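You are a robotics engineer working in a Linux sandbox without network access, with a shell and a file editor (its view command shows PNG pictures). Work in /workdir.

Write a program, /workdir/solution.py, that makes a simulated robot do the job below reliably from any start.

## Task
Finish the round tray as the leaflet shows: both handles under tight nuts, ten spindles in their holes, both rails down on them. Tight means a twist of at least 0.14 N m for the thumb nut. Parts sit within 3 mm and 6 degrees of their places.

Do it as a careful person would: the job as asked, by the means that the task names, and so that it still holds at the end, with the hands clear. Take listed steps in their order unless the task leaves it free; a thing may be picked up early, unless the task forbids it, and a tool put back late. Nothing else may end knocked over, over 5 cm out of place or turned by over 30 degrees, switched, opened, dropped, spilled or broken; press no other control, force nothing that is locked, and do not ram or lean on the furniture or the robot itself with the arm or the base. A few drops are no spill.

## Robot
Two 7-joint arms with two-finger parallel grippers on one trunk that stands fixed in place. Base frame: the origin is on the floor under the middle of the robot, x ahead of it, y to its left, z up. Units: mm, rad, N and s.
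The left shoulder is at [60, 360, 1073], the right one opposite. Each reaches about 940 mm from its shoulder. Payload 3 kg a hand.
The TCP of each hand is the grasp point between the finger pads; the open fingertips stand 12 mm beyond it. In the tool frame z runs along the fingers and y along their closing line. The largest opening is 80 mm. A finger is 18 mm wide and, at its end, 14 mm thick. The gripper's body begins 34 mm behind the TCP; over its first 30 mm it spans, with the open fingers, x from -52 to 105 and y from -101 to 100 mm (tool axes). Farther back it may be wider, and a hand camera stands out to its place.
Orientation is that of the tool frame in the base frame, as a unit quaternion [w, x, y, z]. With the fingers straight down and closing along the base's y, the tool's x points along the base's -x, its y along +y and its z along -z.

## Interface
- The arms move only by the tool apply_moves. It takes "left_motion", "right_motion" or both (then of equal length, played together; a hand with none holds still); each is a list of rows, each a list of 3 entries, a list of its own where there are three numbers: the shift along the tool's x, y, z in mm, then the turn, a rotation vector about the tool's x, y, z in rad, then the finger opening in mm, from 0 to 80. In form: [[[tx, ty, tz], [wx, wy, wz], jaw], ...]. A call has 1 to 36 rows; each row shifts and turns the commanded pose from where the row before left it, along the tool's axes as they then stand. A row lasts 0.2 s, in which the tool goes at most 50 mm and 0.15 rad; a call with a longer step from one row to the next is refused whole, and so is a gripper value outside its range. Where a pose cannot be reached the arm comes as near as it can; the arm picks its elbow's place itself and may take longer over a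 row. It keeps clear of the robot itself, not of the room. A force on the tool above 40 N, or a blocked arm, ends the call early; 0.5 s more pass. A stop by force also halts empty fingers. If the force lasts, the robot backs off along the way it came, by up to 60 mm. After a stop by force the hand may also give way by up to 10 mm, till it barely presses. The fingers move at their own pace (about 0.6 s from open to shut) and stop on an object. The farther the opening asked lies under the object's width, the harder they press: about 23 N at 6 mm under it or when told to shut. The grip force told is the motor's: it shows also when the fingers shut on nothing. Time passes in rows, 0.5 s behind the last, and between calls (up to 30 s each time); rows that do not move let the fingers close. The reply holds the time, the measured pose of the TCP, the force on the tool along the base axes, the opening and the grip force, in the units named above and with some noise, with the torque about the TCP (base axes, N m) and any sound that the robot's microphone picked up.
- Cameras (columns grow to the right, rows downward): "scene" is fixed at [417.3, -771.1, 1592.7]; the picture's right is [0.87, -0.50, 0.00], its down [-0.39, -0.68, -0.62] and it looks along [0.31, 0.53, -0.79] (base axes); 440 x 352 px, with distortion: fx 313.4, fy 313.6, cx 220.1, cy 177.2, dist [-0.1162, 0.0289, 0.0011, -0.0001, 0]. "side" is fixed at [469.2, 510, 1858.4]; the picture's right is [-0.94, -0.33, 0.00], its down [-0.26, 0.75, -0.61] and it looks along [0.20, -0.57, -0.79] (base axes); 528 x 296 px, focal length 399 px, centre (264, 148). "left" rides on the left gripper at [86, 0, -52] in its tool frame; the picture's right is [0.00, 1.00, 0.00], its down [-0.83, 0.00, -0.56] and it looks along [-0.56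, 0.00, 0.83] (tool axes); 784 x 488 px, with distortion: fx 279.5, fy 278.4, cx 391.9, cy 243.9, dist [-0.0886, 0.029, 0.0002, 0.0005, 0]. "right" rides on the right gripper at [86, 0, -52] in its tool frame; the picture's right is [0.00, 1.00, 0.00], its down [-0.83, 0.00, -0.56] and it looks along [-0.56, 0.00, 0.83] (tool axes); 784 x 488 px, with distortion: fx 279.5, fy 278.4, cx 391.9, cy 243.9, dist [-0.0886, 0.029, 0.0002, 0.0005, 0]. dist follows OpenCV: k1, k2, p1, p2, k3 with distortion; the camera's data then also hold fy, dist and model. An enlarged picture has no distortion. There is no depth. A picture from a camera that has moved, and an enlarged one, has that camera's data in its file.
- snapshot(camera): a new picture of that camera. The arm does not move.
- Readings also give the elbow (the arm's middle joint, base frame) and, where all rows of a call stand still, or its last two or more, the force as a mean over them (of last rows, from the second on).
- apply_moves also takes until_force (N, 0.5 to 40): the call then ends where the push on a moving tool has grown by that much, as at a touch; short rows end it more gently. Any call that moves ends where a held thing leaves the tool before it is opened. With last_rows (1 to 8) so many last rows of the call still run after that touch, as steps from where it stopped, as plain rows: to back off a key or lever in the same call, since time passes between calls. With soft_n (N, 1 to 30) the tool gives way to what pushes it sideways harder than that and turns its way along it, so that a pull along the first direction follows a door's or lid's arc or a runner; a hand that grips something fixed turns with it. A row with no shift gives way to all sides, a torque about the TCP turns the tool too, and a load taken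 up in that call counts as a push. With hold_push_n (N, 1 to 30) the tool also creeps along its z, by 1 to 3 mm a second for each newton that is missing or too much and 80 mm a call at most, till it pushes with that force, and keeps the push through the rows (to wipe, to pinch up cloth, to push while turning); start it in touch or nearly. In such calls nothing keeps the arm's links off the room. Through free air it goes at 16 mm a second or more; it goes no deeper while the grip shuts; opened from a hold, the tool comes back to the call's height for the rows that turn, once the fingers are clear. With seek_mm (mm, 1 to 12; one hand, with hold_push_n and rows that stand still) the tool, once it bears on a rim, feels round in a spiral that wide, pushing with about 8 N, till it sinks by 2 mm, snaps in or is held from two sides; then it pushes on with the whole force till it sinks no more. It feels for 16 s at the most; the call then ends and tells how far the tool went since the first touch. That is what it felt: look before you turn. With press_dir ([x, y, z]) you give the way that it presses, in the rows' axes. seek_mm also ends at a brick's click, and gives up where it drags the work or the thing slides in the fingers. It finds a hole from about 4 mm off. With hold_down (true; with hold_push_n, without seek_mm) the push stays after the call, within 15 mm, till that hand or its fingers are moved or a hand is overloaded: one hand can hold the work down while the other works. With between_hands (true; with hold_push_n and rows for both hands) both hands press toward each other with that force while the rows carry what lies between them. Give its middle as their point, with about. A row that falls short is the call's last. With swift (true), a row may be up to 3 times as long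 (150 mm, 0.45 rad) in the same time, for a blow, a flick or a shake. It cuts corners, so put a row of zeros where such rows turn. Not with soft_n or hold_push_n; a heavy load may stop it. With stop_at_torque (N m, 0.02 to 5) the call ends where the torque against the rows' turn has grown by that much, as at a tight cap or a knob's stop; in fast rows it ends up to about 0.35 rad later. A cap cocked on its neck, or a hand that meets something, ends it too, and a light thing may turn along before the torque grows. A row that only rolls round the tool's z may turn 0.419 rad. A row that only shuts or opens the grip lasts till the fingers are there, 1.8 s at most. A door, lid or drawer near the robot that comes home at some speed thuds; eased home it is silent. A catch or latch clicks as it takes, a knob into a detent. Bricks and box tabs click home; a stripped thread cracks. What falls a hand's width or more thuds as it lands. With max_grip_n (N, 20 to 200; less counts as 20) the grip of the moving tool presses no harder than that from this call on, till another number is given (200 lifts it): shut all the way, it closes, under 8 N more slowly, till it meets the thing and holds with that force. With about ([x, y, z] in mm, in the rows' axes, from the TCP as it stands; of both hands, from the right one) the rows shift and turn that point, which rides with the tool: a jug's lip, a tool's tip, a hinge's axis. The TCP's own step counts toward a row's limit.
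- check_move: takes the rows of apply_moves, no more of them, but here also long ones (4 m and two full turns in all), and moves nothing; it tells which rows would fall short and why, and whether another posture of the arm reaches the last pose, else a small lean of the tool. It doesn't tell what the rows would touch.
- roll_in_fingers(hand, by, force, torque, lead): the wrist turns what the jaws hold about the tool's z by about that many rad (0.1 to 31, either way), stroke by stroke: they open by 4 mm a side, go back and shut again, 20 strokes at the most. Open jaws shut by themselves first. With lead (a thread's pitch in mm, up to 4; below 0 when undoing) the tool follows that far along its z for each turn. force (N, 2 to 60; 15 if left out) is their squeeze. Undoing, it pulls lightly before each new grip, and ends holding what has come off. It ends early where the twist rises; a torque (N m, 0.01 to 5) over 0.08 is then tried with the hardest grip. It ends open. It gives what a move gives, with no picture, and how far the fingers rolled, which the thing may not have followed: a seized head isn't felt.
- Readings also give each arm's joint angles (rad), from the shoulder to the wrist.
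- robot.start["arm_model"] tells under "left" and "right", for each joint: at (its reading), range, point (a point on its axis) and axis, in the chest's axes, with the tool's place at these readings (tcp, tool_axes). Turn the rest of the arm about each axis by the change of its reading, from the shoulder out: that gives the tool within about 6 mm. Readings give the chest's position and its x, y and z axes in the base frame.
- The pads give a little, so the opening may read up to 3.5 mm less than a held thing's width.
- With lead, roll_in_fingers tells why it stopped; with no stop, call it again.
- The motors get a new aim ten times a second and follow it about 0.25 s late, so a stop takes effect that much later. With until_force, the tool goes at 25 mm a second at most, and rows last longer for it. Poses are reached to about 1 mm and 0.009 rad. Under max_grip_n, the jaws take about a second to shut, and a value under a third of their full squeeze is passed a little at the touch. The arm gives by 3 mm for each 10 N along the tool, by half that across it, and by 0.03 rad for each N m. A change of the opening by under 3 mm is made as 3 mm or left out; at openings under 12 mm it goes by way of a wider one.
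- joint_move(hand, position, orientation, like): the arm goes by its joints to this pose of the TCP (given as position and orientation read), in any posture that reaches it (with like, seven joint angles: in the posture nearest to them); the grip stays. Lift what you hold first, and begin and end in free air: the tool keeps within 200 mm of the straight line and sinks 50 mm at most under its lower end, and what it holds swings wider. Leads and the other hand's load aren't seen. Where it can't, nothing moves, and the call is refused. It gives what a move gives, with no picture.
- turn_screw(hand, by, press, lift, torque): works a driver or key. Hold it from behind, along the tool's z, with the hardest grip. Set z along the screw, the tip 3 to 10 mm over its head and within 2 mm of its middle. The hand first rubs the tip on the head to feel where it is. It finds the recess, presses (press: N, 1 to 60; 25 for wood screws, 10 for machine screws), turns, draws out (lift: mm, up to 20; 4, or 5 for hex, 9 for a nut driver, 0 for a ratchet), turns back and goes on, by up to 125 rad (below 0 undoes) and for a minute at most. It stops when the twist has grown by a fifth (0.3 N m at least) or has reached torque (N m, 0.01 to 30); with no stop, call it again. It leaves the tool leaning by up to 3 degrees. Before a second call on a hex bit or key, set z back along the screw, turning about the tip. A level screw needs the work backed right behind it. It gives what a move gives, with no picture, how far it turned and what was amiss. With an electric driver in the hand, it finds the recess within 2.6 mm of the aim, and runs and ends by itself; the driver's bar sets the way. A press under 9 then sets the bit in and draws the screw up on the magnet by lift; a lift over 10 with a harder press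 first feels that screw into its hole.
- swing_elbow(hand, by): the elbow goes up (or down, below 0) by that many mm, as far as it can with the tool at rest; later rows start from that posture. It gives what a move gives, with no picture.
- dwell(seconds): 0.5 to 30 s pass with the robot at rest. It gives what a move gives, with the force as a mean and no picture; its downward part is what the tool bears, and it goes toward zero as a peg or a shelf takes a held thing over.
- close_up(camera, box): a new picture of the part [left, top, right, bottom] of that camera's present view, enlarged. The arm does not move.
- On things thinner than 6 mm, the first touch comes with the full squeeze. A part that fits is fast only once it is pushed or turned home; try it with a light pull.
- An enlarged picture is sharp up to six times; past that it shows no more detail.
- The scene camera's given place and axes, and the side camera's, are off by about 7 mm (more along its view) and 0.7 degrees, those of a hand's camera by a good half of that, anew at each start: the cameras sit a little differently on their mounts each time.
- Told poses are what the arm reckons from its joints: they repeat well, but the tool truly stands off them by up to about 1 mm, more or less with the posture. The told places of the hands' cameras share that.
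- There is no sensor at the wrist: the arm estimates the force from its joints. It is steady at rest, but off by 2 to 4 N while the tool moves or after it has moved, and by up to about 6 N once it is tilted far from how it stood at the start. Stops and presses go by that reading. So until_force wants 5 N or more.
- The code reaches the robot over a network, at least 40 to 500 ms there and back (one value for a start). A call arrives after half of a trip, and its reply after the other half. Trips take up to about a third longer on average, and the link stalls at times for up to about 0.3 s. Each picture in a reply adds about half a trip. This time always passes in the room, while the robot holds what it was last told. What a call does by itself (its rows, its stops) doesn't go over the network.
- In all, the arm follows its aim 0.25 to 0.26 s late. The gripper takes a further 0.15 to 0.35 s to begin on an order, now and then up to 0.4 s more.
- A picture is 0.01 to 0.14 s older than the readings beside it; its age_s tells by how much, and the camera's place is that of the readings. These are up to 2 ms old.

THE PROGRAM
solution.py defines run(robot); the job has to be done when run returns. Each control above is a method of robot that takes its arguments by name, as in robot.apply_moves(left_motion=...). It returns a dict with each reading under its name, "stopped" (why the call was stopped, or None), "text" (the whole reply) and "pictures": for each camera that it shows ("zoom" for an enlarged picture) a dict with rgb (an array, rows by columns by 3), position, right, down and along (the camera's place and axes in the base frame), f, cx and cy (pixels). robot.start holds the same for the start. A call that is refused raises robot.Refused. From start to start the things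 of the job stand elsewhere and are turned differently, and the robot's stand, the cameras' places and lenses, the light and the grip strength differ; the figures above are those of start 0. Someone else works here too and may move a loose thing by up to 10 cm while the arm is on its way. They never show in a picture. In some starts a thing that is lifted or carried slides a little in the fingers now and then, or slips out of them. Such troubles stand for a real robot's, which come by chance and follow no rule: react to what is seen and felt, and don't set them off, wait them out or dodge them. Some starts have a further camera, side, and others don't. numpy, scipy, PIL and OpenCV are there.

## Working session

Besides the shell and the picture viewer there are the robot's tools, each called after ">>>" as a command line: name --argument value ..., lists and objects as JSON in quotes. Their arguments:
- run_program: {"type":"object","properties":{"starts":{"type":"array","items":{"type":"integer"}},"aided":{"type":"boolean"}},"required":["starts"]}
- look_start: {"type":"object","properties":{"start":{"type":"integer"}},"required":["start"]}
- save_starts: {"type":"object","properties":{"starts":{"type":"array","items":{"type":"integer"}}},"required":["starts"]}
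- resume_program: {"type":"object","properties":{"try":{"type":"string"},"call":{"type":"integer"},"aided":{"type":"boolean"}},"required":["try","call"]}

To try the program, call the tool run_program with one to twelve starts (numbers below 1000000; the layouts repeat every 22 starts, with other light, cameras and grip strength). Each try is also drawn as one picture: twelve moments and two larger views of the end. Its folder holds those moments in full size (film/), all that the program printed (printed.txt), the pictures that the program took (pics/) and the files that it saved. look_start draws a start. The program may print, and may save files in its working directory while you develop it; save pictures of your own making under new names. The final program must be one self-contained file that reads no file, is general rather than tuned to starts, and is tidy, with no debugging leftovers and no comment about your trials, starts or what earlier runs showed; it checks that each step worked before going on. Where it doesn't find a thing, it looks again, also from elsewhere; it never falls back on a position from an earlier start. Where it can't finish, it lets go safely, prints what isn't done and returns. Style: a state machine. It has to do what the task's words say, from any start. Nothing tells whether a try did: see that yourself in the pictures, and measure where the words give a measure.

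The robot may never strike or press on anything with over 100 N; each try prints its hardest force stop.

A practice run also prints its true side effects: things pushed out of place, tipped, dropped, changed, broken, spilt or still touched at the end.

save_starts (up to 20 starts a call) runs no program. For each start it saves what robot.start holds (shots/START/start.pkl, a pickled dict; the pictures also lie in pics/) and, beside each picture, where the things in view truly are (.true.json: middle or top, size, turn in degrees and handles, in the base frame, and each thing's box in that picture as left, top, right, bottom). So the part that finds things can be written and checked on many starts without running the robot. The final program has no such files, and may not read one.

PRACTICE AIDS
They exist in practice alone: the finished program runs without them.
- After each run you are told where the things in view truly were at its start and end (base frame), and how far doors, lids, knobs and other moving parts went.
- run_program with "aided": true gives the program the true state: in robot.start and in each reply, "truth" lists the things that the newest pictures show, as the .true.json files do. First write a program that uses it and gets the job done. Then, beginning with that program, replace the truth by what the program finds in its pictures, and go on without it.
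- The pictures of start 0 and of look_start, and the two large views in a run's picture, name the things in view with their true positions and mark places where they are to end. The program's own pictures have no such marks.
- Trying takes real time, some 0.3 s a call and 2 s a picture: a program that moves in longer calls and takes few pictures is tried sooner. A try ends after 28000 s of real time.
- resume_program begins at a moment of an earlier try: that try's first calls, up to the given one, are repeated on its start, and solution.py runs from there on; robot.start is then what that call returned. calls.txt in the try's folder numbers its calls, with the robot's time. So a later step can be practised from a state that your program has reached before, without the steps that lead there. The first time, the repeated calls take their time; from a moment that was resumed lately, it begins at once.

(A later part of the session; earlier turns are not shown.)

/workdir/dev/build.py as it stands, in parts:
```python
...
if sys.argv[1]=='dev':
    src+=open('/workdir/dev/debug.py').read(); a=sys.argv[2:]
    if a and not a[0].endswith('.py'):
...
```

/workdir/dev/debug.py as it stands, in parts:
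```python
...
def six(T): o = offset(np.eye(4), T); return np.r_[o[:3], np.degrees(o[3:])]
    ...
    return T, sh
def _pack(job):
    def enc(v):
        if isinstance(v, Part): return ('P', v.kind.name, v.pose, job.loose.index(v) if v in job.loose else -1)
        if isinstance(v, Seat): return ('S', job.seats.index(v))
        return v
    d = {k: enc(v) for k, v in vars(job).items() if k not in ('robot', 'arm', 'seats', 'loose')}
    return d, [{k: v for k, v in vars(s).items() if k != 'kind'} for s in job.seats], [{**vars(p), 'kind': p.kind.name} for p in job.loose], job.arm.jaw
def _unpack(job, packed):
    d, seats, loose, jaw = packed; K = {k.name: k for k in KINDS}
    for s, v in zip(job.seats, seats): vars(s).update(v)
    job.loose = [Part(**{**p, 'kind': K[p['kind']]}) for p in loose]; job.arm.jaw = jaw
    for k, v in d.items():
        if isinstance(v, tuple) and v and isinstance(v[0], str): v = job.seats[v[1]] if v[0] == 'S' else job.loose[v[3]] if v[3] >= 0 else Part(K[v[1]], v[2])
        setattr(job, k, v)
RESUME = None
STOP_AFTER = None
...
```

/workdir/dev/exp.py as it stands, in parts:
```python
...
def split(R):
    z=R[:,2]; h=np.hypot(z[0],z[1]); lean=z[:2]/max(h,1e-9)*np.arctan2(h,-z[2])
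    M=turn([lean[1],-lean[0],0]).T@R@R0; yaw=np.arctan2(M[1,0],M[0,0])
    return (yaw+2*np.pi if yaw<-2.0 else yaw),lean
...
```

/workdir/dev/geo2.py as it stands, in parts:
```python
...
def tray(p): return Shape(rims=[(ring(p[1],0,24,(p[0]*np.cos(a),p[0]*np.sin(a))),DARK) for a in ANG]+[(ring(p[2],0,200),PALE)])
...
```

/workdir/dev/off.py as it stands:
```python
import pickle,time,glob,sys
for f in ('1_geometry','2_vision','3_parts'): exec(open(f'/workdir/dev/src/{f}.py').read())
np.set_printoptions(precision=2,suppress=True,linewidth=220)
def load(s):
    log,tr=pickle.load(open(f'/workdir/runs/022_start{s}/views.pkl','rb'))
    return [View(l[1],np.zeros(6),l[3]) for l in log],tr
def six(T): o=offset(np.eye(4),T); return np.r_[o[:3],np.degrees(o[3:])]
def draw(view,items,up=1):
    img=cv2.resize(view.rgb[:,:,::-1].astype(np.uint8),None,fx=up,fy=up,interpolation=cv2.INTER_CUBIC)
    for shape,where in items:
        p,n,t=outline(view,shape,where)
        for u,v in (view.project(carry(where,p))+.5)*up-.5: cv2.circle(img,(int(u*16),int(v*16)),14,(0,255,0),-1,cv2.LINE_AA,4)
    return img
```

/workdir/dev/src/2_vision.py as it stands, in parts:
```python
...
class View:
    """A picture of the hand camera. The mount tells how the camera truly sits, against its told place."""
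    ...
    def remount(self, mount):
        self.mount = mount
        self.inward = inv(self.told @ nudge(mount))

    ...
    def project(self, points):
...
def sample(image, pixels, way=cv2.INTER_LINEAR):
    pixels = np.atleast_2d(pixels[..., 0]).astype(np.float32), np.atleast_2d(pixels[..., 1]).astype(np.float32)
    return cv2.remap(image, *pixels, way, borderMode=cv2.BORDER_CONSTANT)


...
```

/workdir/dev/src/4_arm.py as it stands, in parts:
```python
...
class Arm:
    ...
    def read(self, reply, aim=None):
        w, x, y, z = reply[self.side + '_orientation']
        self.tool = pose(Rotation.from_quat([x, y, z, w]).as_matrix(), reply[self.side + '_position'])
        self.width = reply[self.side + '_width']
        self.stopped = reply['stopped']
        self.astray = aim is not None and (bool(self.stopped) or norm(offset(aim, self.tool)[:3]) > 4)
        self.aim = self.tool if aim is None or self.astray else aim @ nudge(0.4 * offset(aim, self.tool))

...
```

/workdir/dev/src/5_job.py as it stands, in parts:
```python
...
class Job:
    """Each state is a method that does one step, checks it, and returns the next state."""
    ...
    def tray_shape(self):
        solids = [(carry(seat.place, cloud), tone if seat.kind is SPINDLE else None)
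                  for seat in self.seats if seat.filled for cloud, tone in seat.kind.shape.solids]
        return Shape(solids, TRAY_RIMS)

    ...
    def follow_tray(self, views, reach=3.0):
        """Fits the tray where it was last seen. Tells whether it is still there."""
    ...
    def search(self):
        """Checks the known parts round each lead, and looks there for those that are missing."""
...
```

View /workdir/runs/024_start0/film.png

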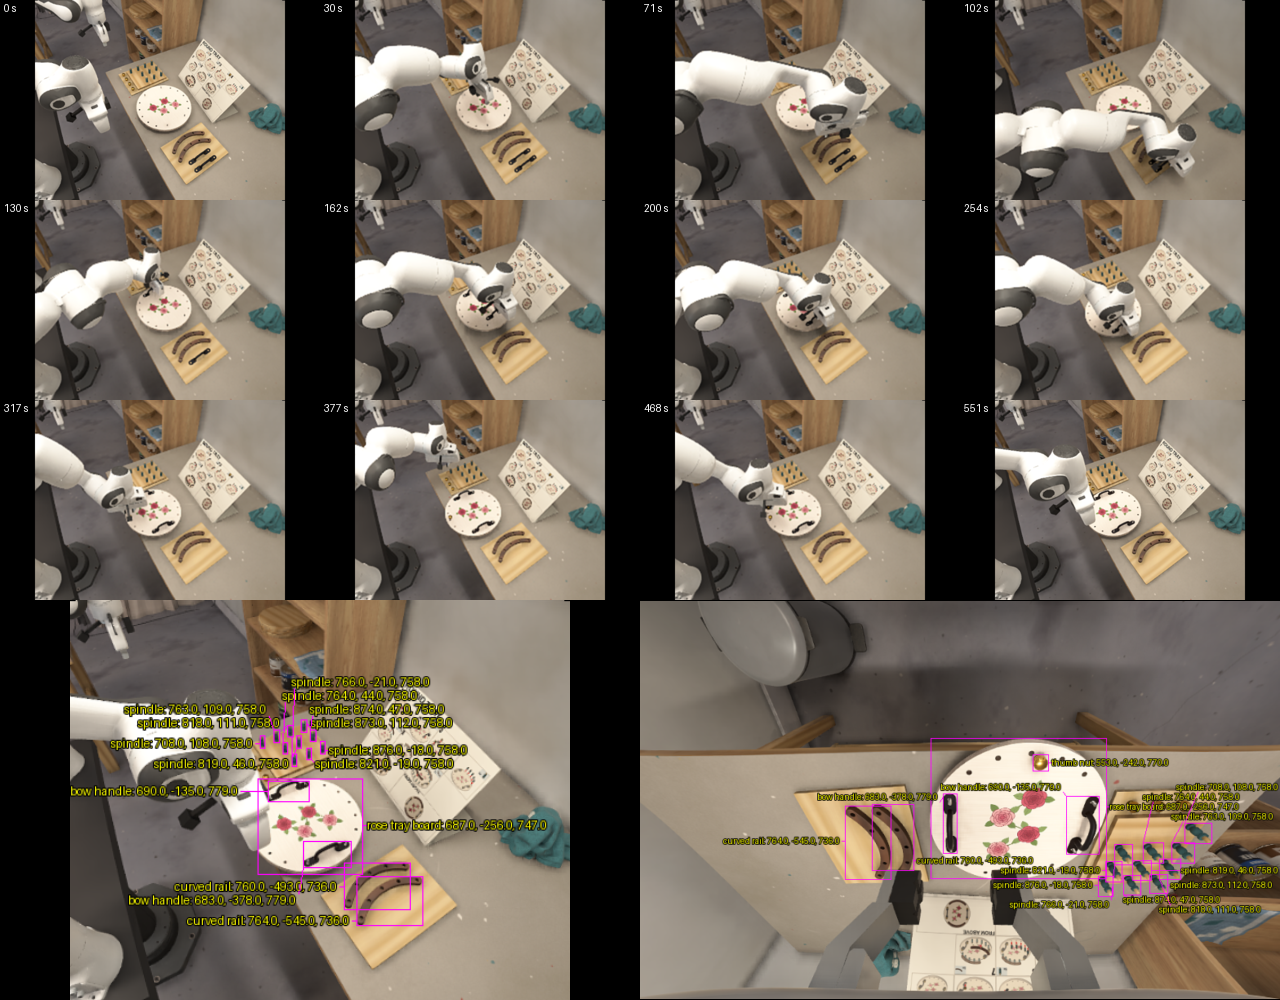

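```bash
cd /workdir && awk '/^== PICK call 35/{f=1} /^== PICK call 142/{f=0} f' runs/024_start0/debug.txt | grep -v snapshot | cut -c1-170 | head -150
```

```text
== PICK call 35 t84 cpu19 left handle try0
  #36 t95 apply n25 [ 770.7 -645.5  866.9] y0.07 [-0.  0.] f [ 0.  -1.2  1. ] w 29.9 q6 1.05  
     fit handle v1 r4.0 0.95 [ 770.5 -645.2  728.2] d [-0.5 -0.1  0.  -0.  -0.  -0. ]
  #38 t100 apply n17 [ 770.6 -645.8  792.4] y0.07 [-0.  0.] f [-0.4 -1.1  1.1] w 29.9 q6 0.96  
     fit handle v1 r4.0 0.94 [ 770.3 -645.1  728.4] d [-0.2  0.1  0.2  0.  -0.   0. ]
  #40 t102 apply n2 [ 769.7 -645.3  783. ] y0.07 [-0.  0.] f [-1.  -0.7  1.4] w 29.9 q6 0.95  
  #41 t104 apply n8 [ 770.8 -645.6  762.3] y0.07 [-0.  0.] f [-0.1 -1.3  2.1] w 29.9 q6 0.93  
  #42 t106 apply n2 [ 770.8 -645.5  762.4] y0.07 [-0.01 -0.01] f [-0.9 -0.8  1.9] w 9.5 q6 0.93  
  #43 t107 apply n5 [ 770.4 -645.3  776.7] y0.07 [-0.01 -0.01] f [ 0.1 -1.   0.1] w 9.5 q6 0.95  
== PLACE call 43 t107 cpu19 left handle try1
  #44 t109 apply n5 [ 769.7 -645.1  865.4] y0.07 [-0.01 -0.01] f [ 1.1 -0.8 -0.9] w 9.5 q6 1.05  
  #45 t116 apply n28 [ 749.6 -134.   865.8] y3.20 [0.01 0.  ] f [ 0.3 -0.5 -0.1] w 9.5 q6 1.00  
     fit handle-held v1 r2.0 0.94 [ 750.4 -133.9  832. ] d [ 0.3  0.   0.2  0.1 -0.   0.1]
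     fit tray v1 r4.0 1.00 [ 757.7 -255.9  758.8] d [ 0.2  0.  -0.2  0.  -0.  -0.1]
  #47 t119 apply n13 [ 750.8 -134.   819.7] y3.20 [0.01 0.  ] f [ 0.2 -1.3  0.2] w 9.5 q6 0.94  
     fit handle-held v1 r2.0 0.98 [ 751.4 -133.8  786. ] d [-0.  -0.   0.1 -0.1  0.   0.1]
     fit tray v1 r2.0 1.00 [ 757.8 -255.8  758.7] d [ 0.1  0.  -0.1  0.  -0.  -0. ]
  #49 t122 apply n5 [ 750.3 -133.5  810.2] y3.19 [0.01 0.  ] f [-1.2 -0.7  0.7] w 9.5 q6 0.93  
  #50 t123 apply n3 [ 750.3 -133.5  810.2] y3.19 [0.01 0.  ] f [-1.2 -0.7  0.6] w 9.5 q6 0.93  
  #51 t124 apply n3 [ 749.8 -134.4  810. ] y3.20 [0. 0.] f [-0.7 -0.8  0.9] w 9.5 q6 0.94  
  #52 t126 apply n3 [ 749.8 -134.4  810.1] y3.20 [0. 0.] f [-0.7 -0.8  0.9] w 9.5 q6 0.94  
  #53 t130 apply n17 [ 750.7 -134.6  793.3] y3.19 [0.01 0.  ] f [-1.1 -0.6  0.5] w 9.5 q6 0.92  
     fit handle-held v1 r2.0 0.95 [ 751.  -134.4  759.4] d [ 0.  -0.   0.   0.  -0.1  0. ]
     fit tray v1 r2.0 0.99 [ 757.4 -255.9  758.7] d [-0.4 -0.   0.  -0.   0.   0.1]
  #55 t132 apply n2 [ 750.7 -134.6  793.3] y3.19 [0.01 0.  ] f [-1.1 -0.7  0.6] w 9.5 q6 0.92  
  #56 t133 apply n2 [ 750.8 -134.6  793.3] y3.19 [0.01 0.  ] f [-1.1 -0.6  1.3] w 29.5 q6 0.92  
== CHECK call 56 t133 cpu20 left handle try1
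  #57 t135 apply n4 [ 751.5 -134.3  813.8] y3.19 [0.01 0.  ] f [-0.3 -0.2  0. ] w 29.5 q6 0.94  
  #58 t137 apply n5 [ 750.9 -134.4  838. ] y3.19 [0.01 0.  ] f [-0.6 -1.2  0.3] w 29.5 q6 0.97  
     fit tray v1 r3.0 0.99 [ 757.7 -255.9  758.6] d [ 0.4 -0.1 -0.1  0.  -0.  -0.1]
     fit handle v1 r4.0 0.95 [ 751.4 -134.4  759.1] d [ 0.5 -0.3  0.5  0.   0.1 -0.2]
== CHOOSE call 59 t137 cpu20 left handle try1
== PICK call 59 t137 cpu20 right handle try0
  #60 t138 apply n2 [ 750.9 -134.2  865.5] y3.19 [0.01 0.  ] f [-0.6 -1.9 -0.2] w 29.5 q6 1.00  
  #61 t145 apply n28 [ 767.3 -599.7  866.3] y0.07 [0. 0.] f [-0.8 -1.1  1.3] w 29.5 q6 0.98  
     fit handle v1 r4.0 0.95 [ 767.3 -600.3  728. ] d [-0.7 -0.2 -0.  -0.  -0.  -0. ]
  #63 t149 apply n17 [ 766.9 -600.2  792.9] y0.07 [0. 0.] f [-0.2 -0.3  1. ] w 29.5 q6 0.89  
     fit handle v1 r4.0 0.95 [ 767.3 -600.2  728.6] d [-0.   0.1  0.5 -0.  -0.   0. ]
  #65 t151 apply n2 [ 767.7 -600.4  782.9] y0.07 [0. 0.] f [ 0.3 -1.   0.9] w 29.5 q6 0.88  
  #66 t153 apply n8 [ 767.2 -600.2  763.2] y0.07 [0. 0.] f [ 0.8 -0.7  2. ] w 29.5 q6 0.85  
  #67 t155 apply n2 [ 767.2 -600.2  763.3] y0.07 [0. 0.] f [ 1.  -0.7  2.1] w 9.4 q6 0.85  
  #68 t157 apply n5 [ 767.2 -600.4  778. ] y0.07 [0. 0.] f [ 0.2 -0.1 -0.4] w 9.4 q6 0.87  
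== PLACE call 68 t157 cpu20 right handle try1
  #69 t159 apply n5 [ 766.7 -600.2  865.1] y0.07 [0. 0.] f [ 0.1 -0.1 -1.2] w 9.4 q6 0.98  
  #70 t162 apply n11 [ 764.8 -377.2  865.2] y0.06 [0. 0.] f [-0.7  0.1  0.5] w 9.4 q6 0.87  
     fit handle-held v1 r2.0 0.93 [ 764.3 -377.4  830.3] d [-0.1 -0.  -0.1 -0.1  0.1  0. ]
     fit tray v1 r4.0 0.78 [ 758.8 -255.6  758.7] d [ 1.1  0.3  0.1  0.  -0.   0.3]
  #72 t165 apply n12 [ 766.1 -377.3  820.3] y0.06 [0. 0.] f [-0.6 -0.8  1.3] w 9.4 q6 0.81  
     fit handle-held v1 r2.0 0.91 [ 765.8 -377.4  785.6] d [ 0.  -0.  -0.1  0.   0.1  0. ]
     fit tray v1 r2.0 0.81 [ 759.  -256.3  758.8] d [ 0.2 -0.6  0.1  0.  -0.   0.2]
  #74 t168 apply n5 [ 767.1 -378.4  810.8] y0.06 [0. 0.] f [-0.7  0.7  0.6] w 9.4 q6 0.79  
  #75 t169 apply n3 [ 767.2 -378.3  810.9] y0.06 [0. 0.] f [-0.7  0.7  0.5] w 9.4 q6 0.79  
  #76 t170 apply n3 [ 766.6 -378.   811.7] y0.06 [0. 0.] f [-0.5 -0.5  0.1] w 9.4 q6 0.79  
  #77 t173 apply n17 [ 767.3 -378.   808.4] y0.06 [0. 0.] f [-0.7 -1.5  1.2] w 9.4 q6 0.79 STOP stopped in row 8 (right hand): the force on the tool changed by as much as
     fit handle-held v1 r2.0 0.99 [ 767.4 -377.8  773.4] d [ 0.2  0.1 -0.1  0.1 -0.   0.1]
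     fit tray v1 r2.0 0.76 [ 759.1 -256.2  758.9] d [ 0.1  0.1  0.1  0.  -0.   0.1]
  #79 t174 apply n2 [ 766.2 -377.8  811.7] y0.06 [0. 0.] f [-0.2  0.3 -0.6] w 9.4 q6 0.79  
  #80 t176 apply n3 [ 766.3 -378.   811.3] y0.06 [0. 0.] f [-0.1  0.4 -0.4] w 9.4 q6 0.79  
  #81 t177 apply n3 [ 766.6 -378.1  811.3] y0.06 [0. 0.] f [-0.2  0.4 -0.5] w 9.4 q6 0.79  
  #82 t179 apply n17 [ 767.3 -378.2  808.4] y0.06 [0. 0.] f [-0.9 -0.1  1.2] w 9.4 q6 0.79 STOP stopped in row 7 (right hand): the force on the tool changed by as much as
     fit handle-held v1 r2.0 0.98 [ 767.4 -378.1  773.3] d [ 0.  0. -0.  0.  0.  0.]
     fit tray v1 r2.0 0.83 [ 758.8 -256.4  759. ] d [-0.3 -0.2  0.1  0.  -0.  -0. ]
  #84 t181 apply n2 [ 766.7 -378.4  812.3] y0.06 [0. 0.] f [-0.6  0.1  0.7] w 9.4 q6 0.79  
  #85 t182 apply n3 [ 766.7 -378.2  811.1] y0.06 [0. 0.] f [ 0.  -0.8  0.9] w 9.4 q6 0.79  
  #86 t184 apply n3 [ 766.7 -378.2  811.1] y0.06 [0. 0.] f [ 0.  -0.8  0.9] w 9.4 q6 0.79  
  #87 t185 apply n3 [ 767.6 -378.3  811.4] y0.06 [0. 0.] f [ 0.4 -0.5  1.1] w 9.4 q6 0.79  
  #88 t188 apply n17 [ 768.6 -378.2  808.3] y0.06 [0. 0.] f [ 0.4 -0.7  1.3] w 9.4 q6 0.79 STOP stopped in row 8 (right hand): the force on the tool changed by as much as
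     fit handle-held v1 r2.0 0.99 [ 768.7 -378.   773.6] d [-0.1 -0.   0.   0.   0.1 -0. ]
     fit tray v1 r2.0 0.75 [ 759.2 -256.1  759.2] d [ 0.4  0.3  0.1  0.  -0.   0.1]
  #90 t189 apply n2 [ 767.1 -378.3  811.9] y0.06 [0. 0.] f [-0.2 -0.9  0.1] w 9.4 q6 0.79  
  #91 t191 apply n3 [ 765.7 -378.   811.2] y0.06 [0. 0.] f [ 0.6 -1.  -0.3] w 9.4 q6 0.79  
  #92 t193 apply n17 [ 765.4 -378.1  808. ] y0.06 [0. 0.] f [-0.8 -1.6  0.8] w 9.4 q6 0.78 STOP stopped in row 7 (right hand): the force on the tool changed by as much as
     fit handle-held v1 r2.0 0.97 [ 765.5 -377.7  772.8] d [ 0.  -0.   0.  -0.   0.   0.1]
     fit tray v1 r2.0 0.95 [ 758.1 -256.2  759.3] d [-1.1 -0.1  0.2  0.  -0.  -0.3]
  #94 t195 apply n2 [ 765.4 -378.   811.9] y0.06 [0. 0.] f [-1.  -1.1  0.8] w 9.4 q6 0.79  
  #95 t196 apply n3 [ 766.2 -377.2  811.5] y0.06 [0. 0.] f [-1.  -0.1  1. ] w 9.4 q6 0.79  
  #96 t197 apply n3 [ 765.1 -376.6  811.4] y0.06 [0. 0.] f [-1.  -0.3  0.3] w 9.4 q6 0.78  
  #97 t200 apply n17 [ 765.3 -377.2  807.7] y0.06 [ 0.01 -0.  ] f [-0.1 -0.8  1.3] w 9.4 q6 0.78 STOP stopped in row 8 (right hand): the force on the tool changed by as m
     fit handle-held v1 r2.0 0.94 [ 765.2 -377.2  772.9] d [ 0.   0.   0.  -0.   0.1 -0.1]
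     fit tray v1 r2.0 0.92 [ 758.1 -256.3  759.5] d [-0.  -0.1  0.2  0.  -0.   0. ]
  #99 t201 apply n2 [ 764.9 -376.8  811.1] y0.06 [0.01 0.  ] f [0.  0.9 0.1] w 9.4 q6 0.78  
  #100 t203 apply n3 [ 765.3 -378.4  811.8] y0.06 [ 0.01 -0.  ] f [ 0.  -0.2  0.1] w 9.4 q6 0.78  
  #101 t204 apply n3 [ 764.8 -379.4  811.6] y0.06 [ 0.01 -0.  ] f [-0.2 -0.7  1.1] w 9.4 q6 0.78  
  #102 t206 apply n3 [ 764.7 -379.2  812.5] y0.06 [ 0.01 -0.  ] f [-1.4  0.3  0.4] w 9.4 q6 0.78  
  #103 t207 apply n3 [ 765.6 -379.3  812. ] y0.06 [ 0.01 -0.  ] f [-0.6  0.   1.3] w 9.4 q6 0.78  
  #104 t209 apply n17 [ 765.3 -379.2  807.6] y0.06 [0.01 0.  ] f [-0.6 -0.4  1.4] w 9.4 q6 0.78 STOP stopped in row 9 (right hand): the force on the tool changed by as mu
     fit handle-held v1 r2.0 0.97 [ 765.5 -379.1  773. ] d [-0.1 -0.   0.   0.  -0.  -0. ]
     fit tray v1 r2.0 0.97 [ 757.8 -256.1  759.7] d [-0.2  0.2  0.2  0.  -0.  -0.2]
  #106 t211 apply n2 [ 765.4 -379.5  811.9] y0.06 [ 0.01 -0.  ] f [-1.3 -0.3  1.1] w 9.4 q6 0.78  
  #107 t213 apply n4 [ 765.4 -378.9  866.7] y0.06 [0.01 0.  ] f [-0.8 -1.1 -0.1] w 9.4 q6 0.87  
  #108 t214 apply n4 [ 765.1 -377.4  866.9] y0.06 [0.01 0.  ] f [ 0.  -2.5 -0.5] w 9.4 q6 0.87  
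     fit handle-held v1 r2.0 0.93 [ 764.6 -377.7  831.9] d [-0.2 -0.   0.  -0.   0.1 -0. ]
     fit tray v1 r4.0 0.99 [ 757.1 -256.1  759.7] d [-0.7 -0.   0.   0.  -0.  -0.1]
  #110 t218 apply n13 [ 764.  -377.9  821.2] y0.06 [0.01 0.  ] f [ 0.4 -1.4  0.7] w 9.4 q6 0.79  
     fit handle-held v1 r2.0 0.95 [ 763.7 -377.8  786.4] d [ 0.  -0.  -0.   0.   0.1 -0. ]
     fit tray v1 r2.0 0.97 [ 757.2 -255.8  759.8] d [ 0.1  0.3  0.1  0.  -0.  -0.1]
  #112 t221 apply n5 [ 763.2 -377.7  812.6] y0.06 [ 0.01 -0.01] f [-0.4 -1.   0.4] w 9.4 q6 0.77  
  #113 t222 apply n3 [ 763.2 -377.8  812.2] y0.06 [ 0.01 -0.01] f [-0.3 -0.9  0.5] w 9.4 q6 0.77  
  #114 t223 apply n3 [ 763.8 -377.8  811.7] y0.06 [0.01 0.  ] f [-1.3 -1.1  1.8] w 9.4 q6 0.78  
  #115 t228 apply n17 [ 764.  -377.7  795.3] y0.06 [0.01 0.  ] f [-0.1 -1.1  0.6] w 9.4 q6 0.76  
     fit handle-held v1 r2.0 0.82 [ 763.9 -377.6  760.2] d [ 0.3  0.1 -0.1  0.1  0.1  0.1]
     fit handle-held v1 r3.5 0.76 [ 764.1 -377.6  762. ] d [ 0.4  0.1  1.7  0.2 -1.8  0.1]
     fit handle-held v1 r3.5 0.85 [ 763.9 -377.8  759.7] d [ 0.3 -0.1  2.4 -0.1  0.8 -0.1]
     fit handle-held v1 r3.5 0.85 [ 763.9 -377.8  759.7] d [ 0.3 -0.1  5.4 -0.1  0.8 -0.1]
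     fit handle-held v1 r3.5 0.83 [ 763.5 -377.7  756.6] d [-0.2 -0.   6.3 -0.1  4.4 -0. ]
     fit tray v1 r2.0 0.93 [ 757.  -255.7  759.8] d [-0.2  0.   0.   0.  -0.  -0. ]
  #117 t229 apply n2 [ 764.  -377.7  795.4] y0.06 [0.01 0.  ] f [ 0.  -1.1  0.6] w 9.4 q6 0.76  
  #118 t231 apply n2 [ 764.  -377.7  795.4] y0.06 [0.01 0.  ] f [-0.1 -1.   1.4] w 30.4 q6 0.76  
== CHECK call 118 t231 cpu22 right handle try1
  #119 t233 apply n4 [ 763.8 -377.9  815.2] y0.06 [0.01 0.  ] f [ 0.5 -0.6 -0.1] w 30.4 q6 0.79  
  #120 t235 apply n5 [ 763.5 -377.6  840.5] y0.06 [0.01 0.  ] f [-0.2 -0.3  0. ] w 30.4 q6 0.82  
     fit tray v1 r3.0 0.97 [ 757.3 -255.9  759.9] d [ 0.3 -0.1  0.   0.  -0.   0.1]
     fit handle v1 r4.0 0.87 [ 764.1 -377.7  759.3] d [ 0.1 -0.  -0.5  0.1 -0.2  0. ]
== CHOOSE call 121 t235 cpu23 right handle try1
== SLIDE_TRAY call 121 t235 cpu23 near left nut try0
  #122 t236 apply n2 [ 763.9 -377.7  866.5] y0.06 [0.01 0.  ] f [ 0.3 -0.4  0.5] w 30.4 q6 0.86  
  #123 t238 apply n4 [ 763.9 -377.6  866.8] y0.06 [0.01 0.  ] f [-0.2 -0.8  0.7] w 30.4 q6 0.86  
     fit handle v1 r4.0 0.86 [ 764.1 -377.7  759.6] d [-0.  -0.  -0.3 -0.  -0.  -0. ]
  #125 t241 apply n11 [ 763.9 -377.7  823.8] y0.06 [0.01 0.  ] f [-0.7 -0.8  1.1] w 30.4 q6 0.80  
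     fit handle v1 r4.0 0.88 [ 764.1 -377.8  759.6] d [ 0.1 -0.1  0.1  0.  -0.   0. ]
  #127 t243 apply n3 [ 764.2 -377.6  813.3] y0.06 [-0.  0.] f [ 0.9 -1.1  1.6] w 30.4 q6 0.80  
  #128 t245 apply n7 [ 764.1 -377.7  793.3] y0.06 [-0.  0.] f [ 0.  -1.   2.2] w 30.4 q6 0.77  
  #129 t247 apply n2 [ 764.1 -377.7  793.4] y0.06 [-0.  0.] f [-0.4 -1.1  2.4] w 9.5 q6 0.77  
  #130 t254 apply n30 [ 682.  -377.6  794.2] y0.04 [-0. -0.] f [ 4.2 -1.2  2.1] w 9.7 q6 0.58  
  #131 t255 apply n2 [ 682.  -377.7  794.2] y0.04 [-0. -0.] f [ 1.5 -0.5  2.3] w 9.7 q6 0.58  
  #132 t257 apply n2 [ 682.  -377.7  794.2] y0.04 [-0. -0.] f [0.7 0.2 1.2] w 29.9 q6 0.58  
  #133 t258 apply n4 [ 681.3 -377.7  824.2] y0.04 [-0. -0.] f [-0.9 -1.5  1. ] w 29.9 q6 0.63  
  #134 t260 apply n3 [ 681.6 -377.7  867.3] y0.04 [-0. -0.] f [ 0.4 -1.7  0.2] w 29.9 q6 0.71  
  #135 t263 apply n15 [ 674.9 -255.2  949.5] y-1.40 [-0. -0.] f [-1.1  0.1  1.1] w 79.9 q6 0.88  
  #137 t268 apply n16 [ 675.1 -255.6  949.7] y0.17 [0. 0.] f [-1.  -0.5  2. ] w 79.9 q6 0.87  
  #139 t272 apply n16 [ 674.9 -255.2  949.2] y1.73 [-0.01 -0.  ] f [ 0.3 -0.6  0.5] w 79.9 q6 0.89  
  #141 t276 apply n16 [ 674.9 -255.5  949.6] y3.31 [ 0.01 -0.  ] f [ 0.4 -1.1  0.4] w 79.9 q6 0.89  
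     fit tray v4 r7.0 0.70 [ 687.3 -255.2  759.1] d [ 0.1  0.5 -0.7  0.  -0.  -0.9]
     fit tray v4 r3.0 0.71 [ 687.3 -255.2  759. ] d [ 0.   0.  -0.1  0.  -0.  -0. ]
== CHOOSE call 142 t276 cpu24 near left nut try0
```

```bash
cd /workdir && ls runs/024_start0 runs/024_start0/pics | head -40; ls runs/024_start0/pics | wc -l; sed -n 66,76p runs/024_start0/calls.txt | cut -c1-150; cat runs/024_start0/pics/$(ls runs/024_start0/pics | grep right.json | sed -n 20p)
```

```text
runs/024_start0:
calls.txt
debug.txt
film
film.png
pics
printed.txt
solution.py
states.pkl

runs/024_start0/pics:
000_left.json
000_left.png
000_right.json
000_right.png
000_scene.json
000_scene.png
000_side.json
000_side.png
004_right.json
004_right.png
006_right.json
006_right.png
009_right.json
009_right.png
011_right.json
011_right.png
014_right.json
014_right.png
016_right.json
016_right.png
019_right.json
019_right.png
021_right.json
021_right.png
024_right.json
024_right.png
026_right.json
026_right.png
029_right.json
226
66 153.4 s apply_moves
67 155.2 s apply_moves
68 156.9 s apply_moves
69 158.7 s apply_moves
70 161.7 s apply_moves
71 161.9 s snapshot
72 165.4 s apply_moves
73 165.7 s snapshot
74 167.7 s apply_moves
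75 169.1 s apply_moves
76 170.5 s apply_moves
{"position": [684.1, -651.4, 844.6], "right": [-0.0658, 0.9978, 0.0021], "down": [0.8253, 0.0531, 0.5622], "along": [0.5609, 0.0387, -0.827], "f": 279.5, "cx": 391.9, "cy": 243.9, "fy": 278.4, "dist": [-0.0886, 0.029, 0.0002, 0.0005, 0], "model": "radial", "age_s": 0.038}
```

```bash
cd /workdir && cat >> dev/off.py <<'EOF'
for f in ('4_arm','5_job'): exec(open(f'/workdir/dev/src/{f}.py').read())
import json,re,os
_d=open('/workdir/dev/debug.py').read(); exec(_d[_d.index('def _pack'):_d.index('RESUME = None')])
def run_pics(run):
    """call number -> picture file"""
    calls=[int(l.split()[0]) for l in open(f'/workdir/runs/{run}/calls.txt') if re.search('snapshot|close_up',l)]
    files=sorted((f for f in glob.glob(f'/workdir/runs/{run}/pics/*.png') if not os.path.basename(f).startswith('000')),key=lambda f:int(os.path.basename(f).split('_')[0]))
    return dict(zip(calls[len(calls)-len(files):],files))
def width_at(run,call):
    w=80
    for l in open(f'/workdir/runs/{run}/debug.txt'):
        m=re.match(r'\s+#(\d+) .* w ([\d.]+)',l)
        if m and int(m[1])<call: w=float(m[2])
    return w
def job_at(run,call):
    st=pickle.load(open(f'/workdir/runs/{run}/states.pkl','rb')); k=max(c for c in st if c<=call)
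    class Rb: start=pickle.load(open('/workdir/shots/1/start.pkl','rb'))
    J=Job(Rb); _unpack(J,st[k][1]); return J
def view_at(run,call,J):
    f=run_pics(run)[call]; p=json.load(open(f[:-4]+'.json')); p['rgb']=cv2.imread(f)[:,:,::-1]
    return View(p,J.mount,width_at(run,call))
EOF
cat > /tmp/t7.py <<'EOF'
exec(open('/workdir/dev/off.py').read())
run='024_start0'; J=job_at(run,71); v=view_at(run,71,J); print(six(J.tray),J.mount)
T0=J.tray.copy(); print(J.follow_tray([v],4.0),six(J.tray))
a=draw(v,[(J.tray_shape(),J.tray)],2)
cv2.imwrite('/tmp/o.png',a[:760])
EOF
python3 /tmp/t7.py
```

```text
[ 757.74 -255.94  758.6     0.     -0.      3.23] [ 2.75 -1.47 -0.69 -0.01 -0.01  0.  ]
True [ 758.84 -255.63  758.69    0.     -0.      3.49]
```

View /tmp/o.png

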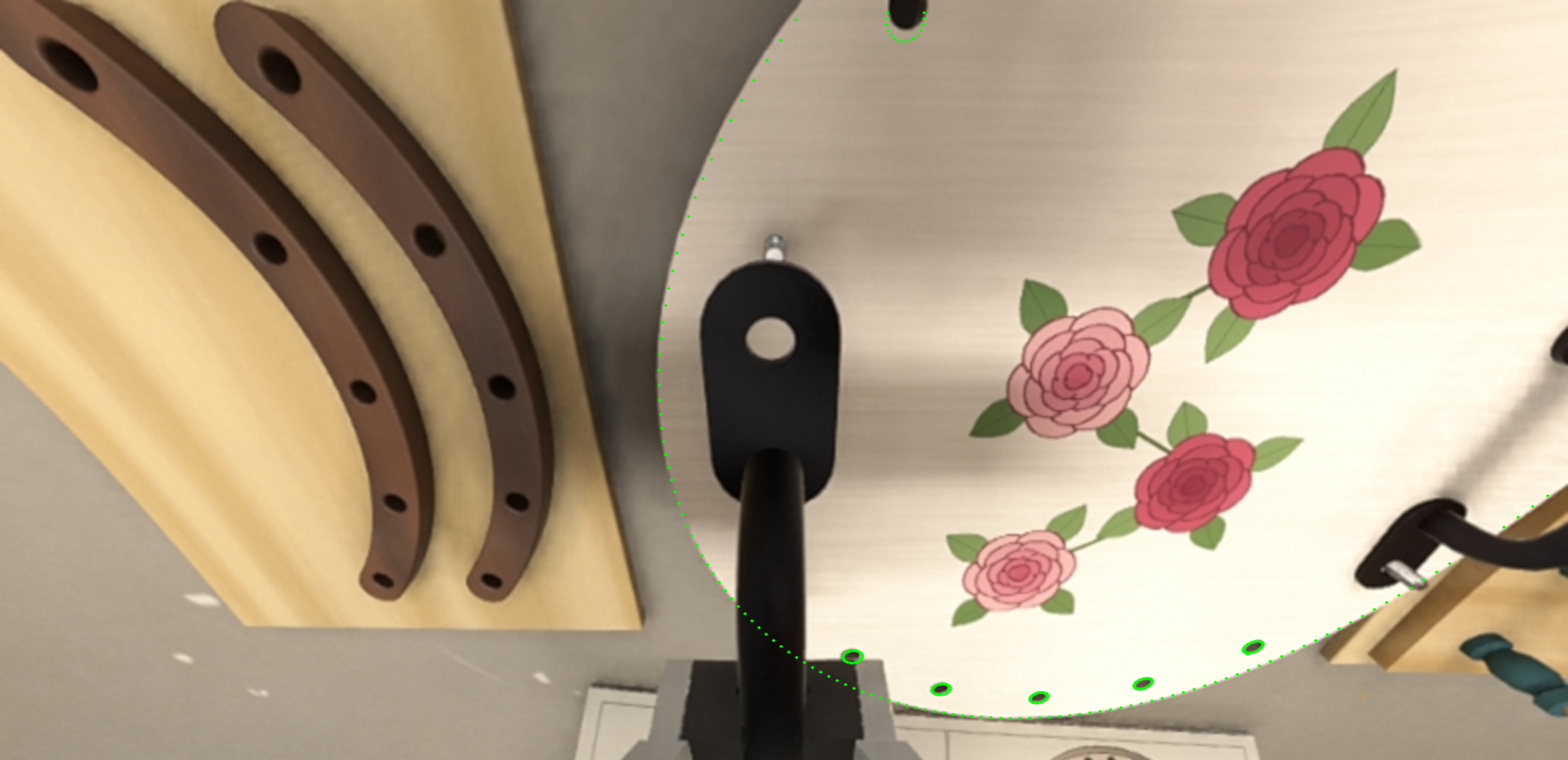

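```bash
cd /workdir && awk '/^== PICK call 190/{f=1} /^== CHOOSE call 205/{f=0} f' runs/024_start0/debug.txt | grep -v snapshot | cut -c1-170 | head -30; grep -E 'fit tray' runs/024_start1/debug.txt | awk '{print $3,$4,$5,$6,$7,$8,$9,$10}' | head -24 | paste - - 
```

```text
== PICK call 190 t368 cpu29 near left nut try1
  #191 t377 apply n22 [656.4  67.3 865.6] y1.04 [0. 0.] f [ 0.5 -0.5  1.3] w 31.1 q6 0.95  
     fit nut v1 r4.0 0.96 [655.4  67.4 728.6] d [ 0.1 -0.2  0.  -0.  -0.   0. ]
  #193 t382 apply n21 [656.2  67.5 775.6] y1.04 [0. 0.] f [ 0.2 -1.3  2.4] w 31.1 q6 0.83  
     fit nut v1 r4.0 0.86 [655.4  67.7 728.4] d [-0.   0.3 -0.2 -0.  -0.   0.1]
  #195 t384 apply n3 [655.5  67.5 764.8] y1.05 [0. 0.] f [ 0.6 -0.8  1.7] w 31.1 q6 0.82  
  #196 t386 apply n7 [656.1  67.5 753. ] y1.05 [0.01 0.  ] f [ 0.1 -0.7  2.1] w 31.0 q6 0.80 STOP stopped in row 6 (right hand): the force on the tool changed by as much 
== SEARCH call 196 t386 cpu29 near left nut try2
  #197 t388 apply n7 [656.3  67.3 865.6] y1.05 [0.01 0.  ] f [-1.1 -0.8  1.2] w 31.1 q6 0.95  
  #198 t393 apply n19 [655.9  67.6 949.2] y-0.95 [-0.   -0.01] f [ 0.2 -0.3  1.5] w 79.7 q6 1.10  
  #200 t397 apply n16 [655.6  67.8 948.8] y0.62 [0. 0.] f [ 0.  -1.1  0.9] w 79.7 q6 1.09  
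  #202 t402 apply n16 [655.7  67.7 948.8] y2.19 [-0.01  0.  ] f [-0.3 -1.   1. ] w 79.7 q6 1.12  
  #204 t406 apply n16 [655.7  67.4 949.4] y3.76 [-0.  0.] f [ 0.3 -1.4  1.6] w 79.7 q6 1.16  
     fit tray v4 r3.0 0.69 [ 687.1 -254.9  758.7] d [-0.2  0.5 -0.2  0.  -0.  -0.2]
   loose r(763,-526,728) n(552,-243,759) r(760,-474,728) n(655,68,728) n(657,18,728) n(658,-32,728) s(818,112,757) s(873,114,757) s(766,-20,757) s(877,-17,757) s(821,-18,
v7 r12 1.00 [ 764.8 -266.1 759.5] d	v7 r6 1.00 [ 764.8 -266.1 759.5] d
v7 r2 1.00 [ 764.8 -266.1 759.5] d	v4 r3.0 1.00 [ 764.6 -266.5 759.8] d
v4 r3.0 1.00 [ 765.1 -266. 759.3] d	v1 r4.0 1.00 [ 764.3 -266. 759.6] d
v1 r2.0 0.99 [ 764.5 -266.2 759.7] d	v1 r2.0 1.00 [ 764.3 -266.2 759.9] d
v1 r3.0 1.00 [ 764.6 -266.3 759.9] d	v1 r4.0 1.00 [ 765. -265.6 759.5] d
v1 r2.0 0.98 [ 765.4 -265.4 759.3] d	v1 r2.0 0.99 [ 765.8 -265.7 759.3] d
v1 r3.0 0.97 [ 765.7 -265.9 759.2] d	v4 r7.0 0.73 [ 684.6 -266.4 759.5] d
v4 r3.0 0.73 [ 684.6 -266.4 759.5] d	v1 r4.0 0.89 [ 684.6 -266.4 759.5] d
v1 r2.0 0.86 [ 684.5 -266.2 759.7] d	v1 r2.0 0.87 [ 684.4 -265.9 759.7] d
v1 r3.0 0.91 [ 684.6 -266.4 759.7] d	v4 r7.0 0.76 [ 684.6 -266.6 759.7] d
v4 r3.0 0.76 [ 684.6 -266.6 759.6] d	v4 r3.0 0.75 [ 684.7 -266.5 759.6] d
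v1 r4.0 0.47 [ 684.8 -266.4 759.7] d	v4 r7.0 0.75 [ 684.7 -266.6 759.5] d
```

```bash
cd /workdir && cat > /tmp/t8.py <<'EOF'
exec(open('/workdir/dev/off.py').read())
cal=pickle.load(open('/tmp/cal.pkl','rb'))
V,tr=load(1); m,T=cal[1]
for v in V: v.remount(m)
ims=[]
for z,k in ((741,11),(729,12)):
    xs=np.arange(600,930,.5); ys=np.arange(170,-110,-.5)
    P=np.stack([*np.meshgrid(xs,ys),np.full((len(ys),len(xs)),z)],-1)
    im=np.median([sample(v.rgb,v.project(P)) for v in V[11:15]],0).astype(np.uint8)[:,:,::-1].copy()
    for x in range(600,930,20): cv2.line(im,((x-600)*2,0),((x-600)*2,8),(0,0,255)); cv2.putText(im,str(x),((x-600)*2-10,20),0,.3,(0,0,255))
    for y in range(-100,170,20): cv2.line(im,(0,(170-y)*2),(8,(170-y)*2),(0,0,255)); cv2.putText(im,str(y),(10,(170-y)*2+3),0,.3,(0,0,255))
    ims.append(im)
cv2.imwrite('/tmp/o.png',np.hstack(ims))
EOF
python3 /tmp/t8.py
```

```text
(no output)
```

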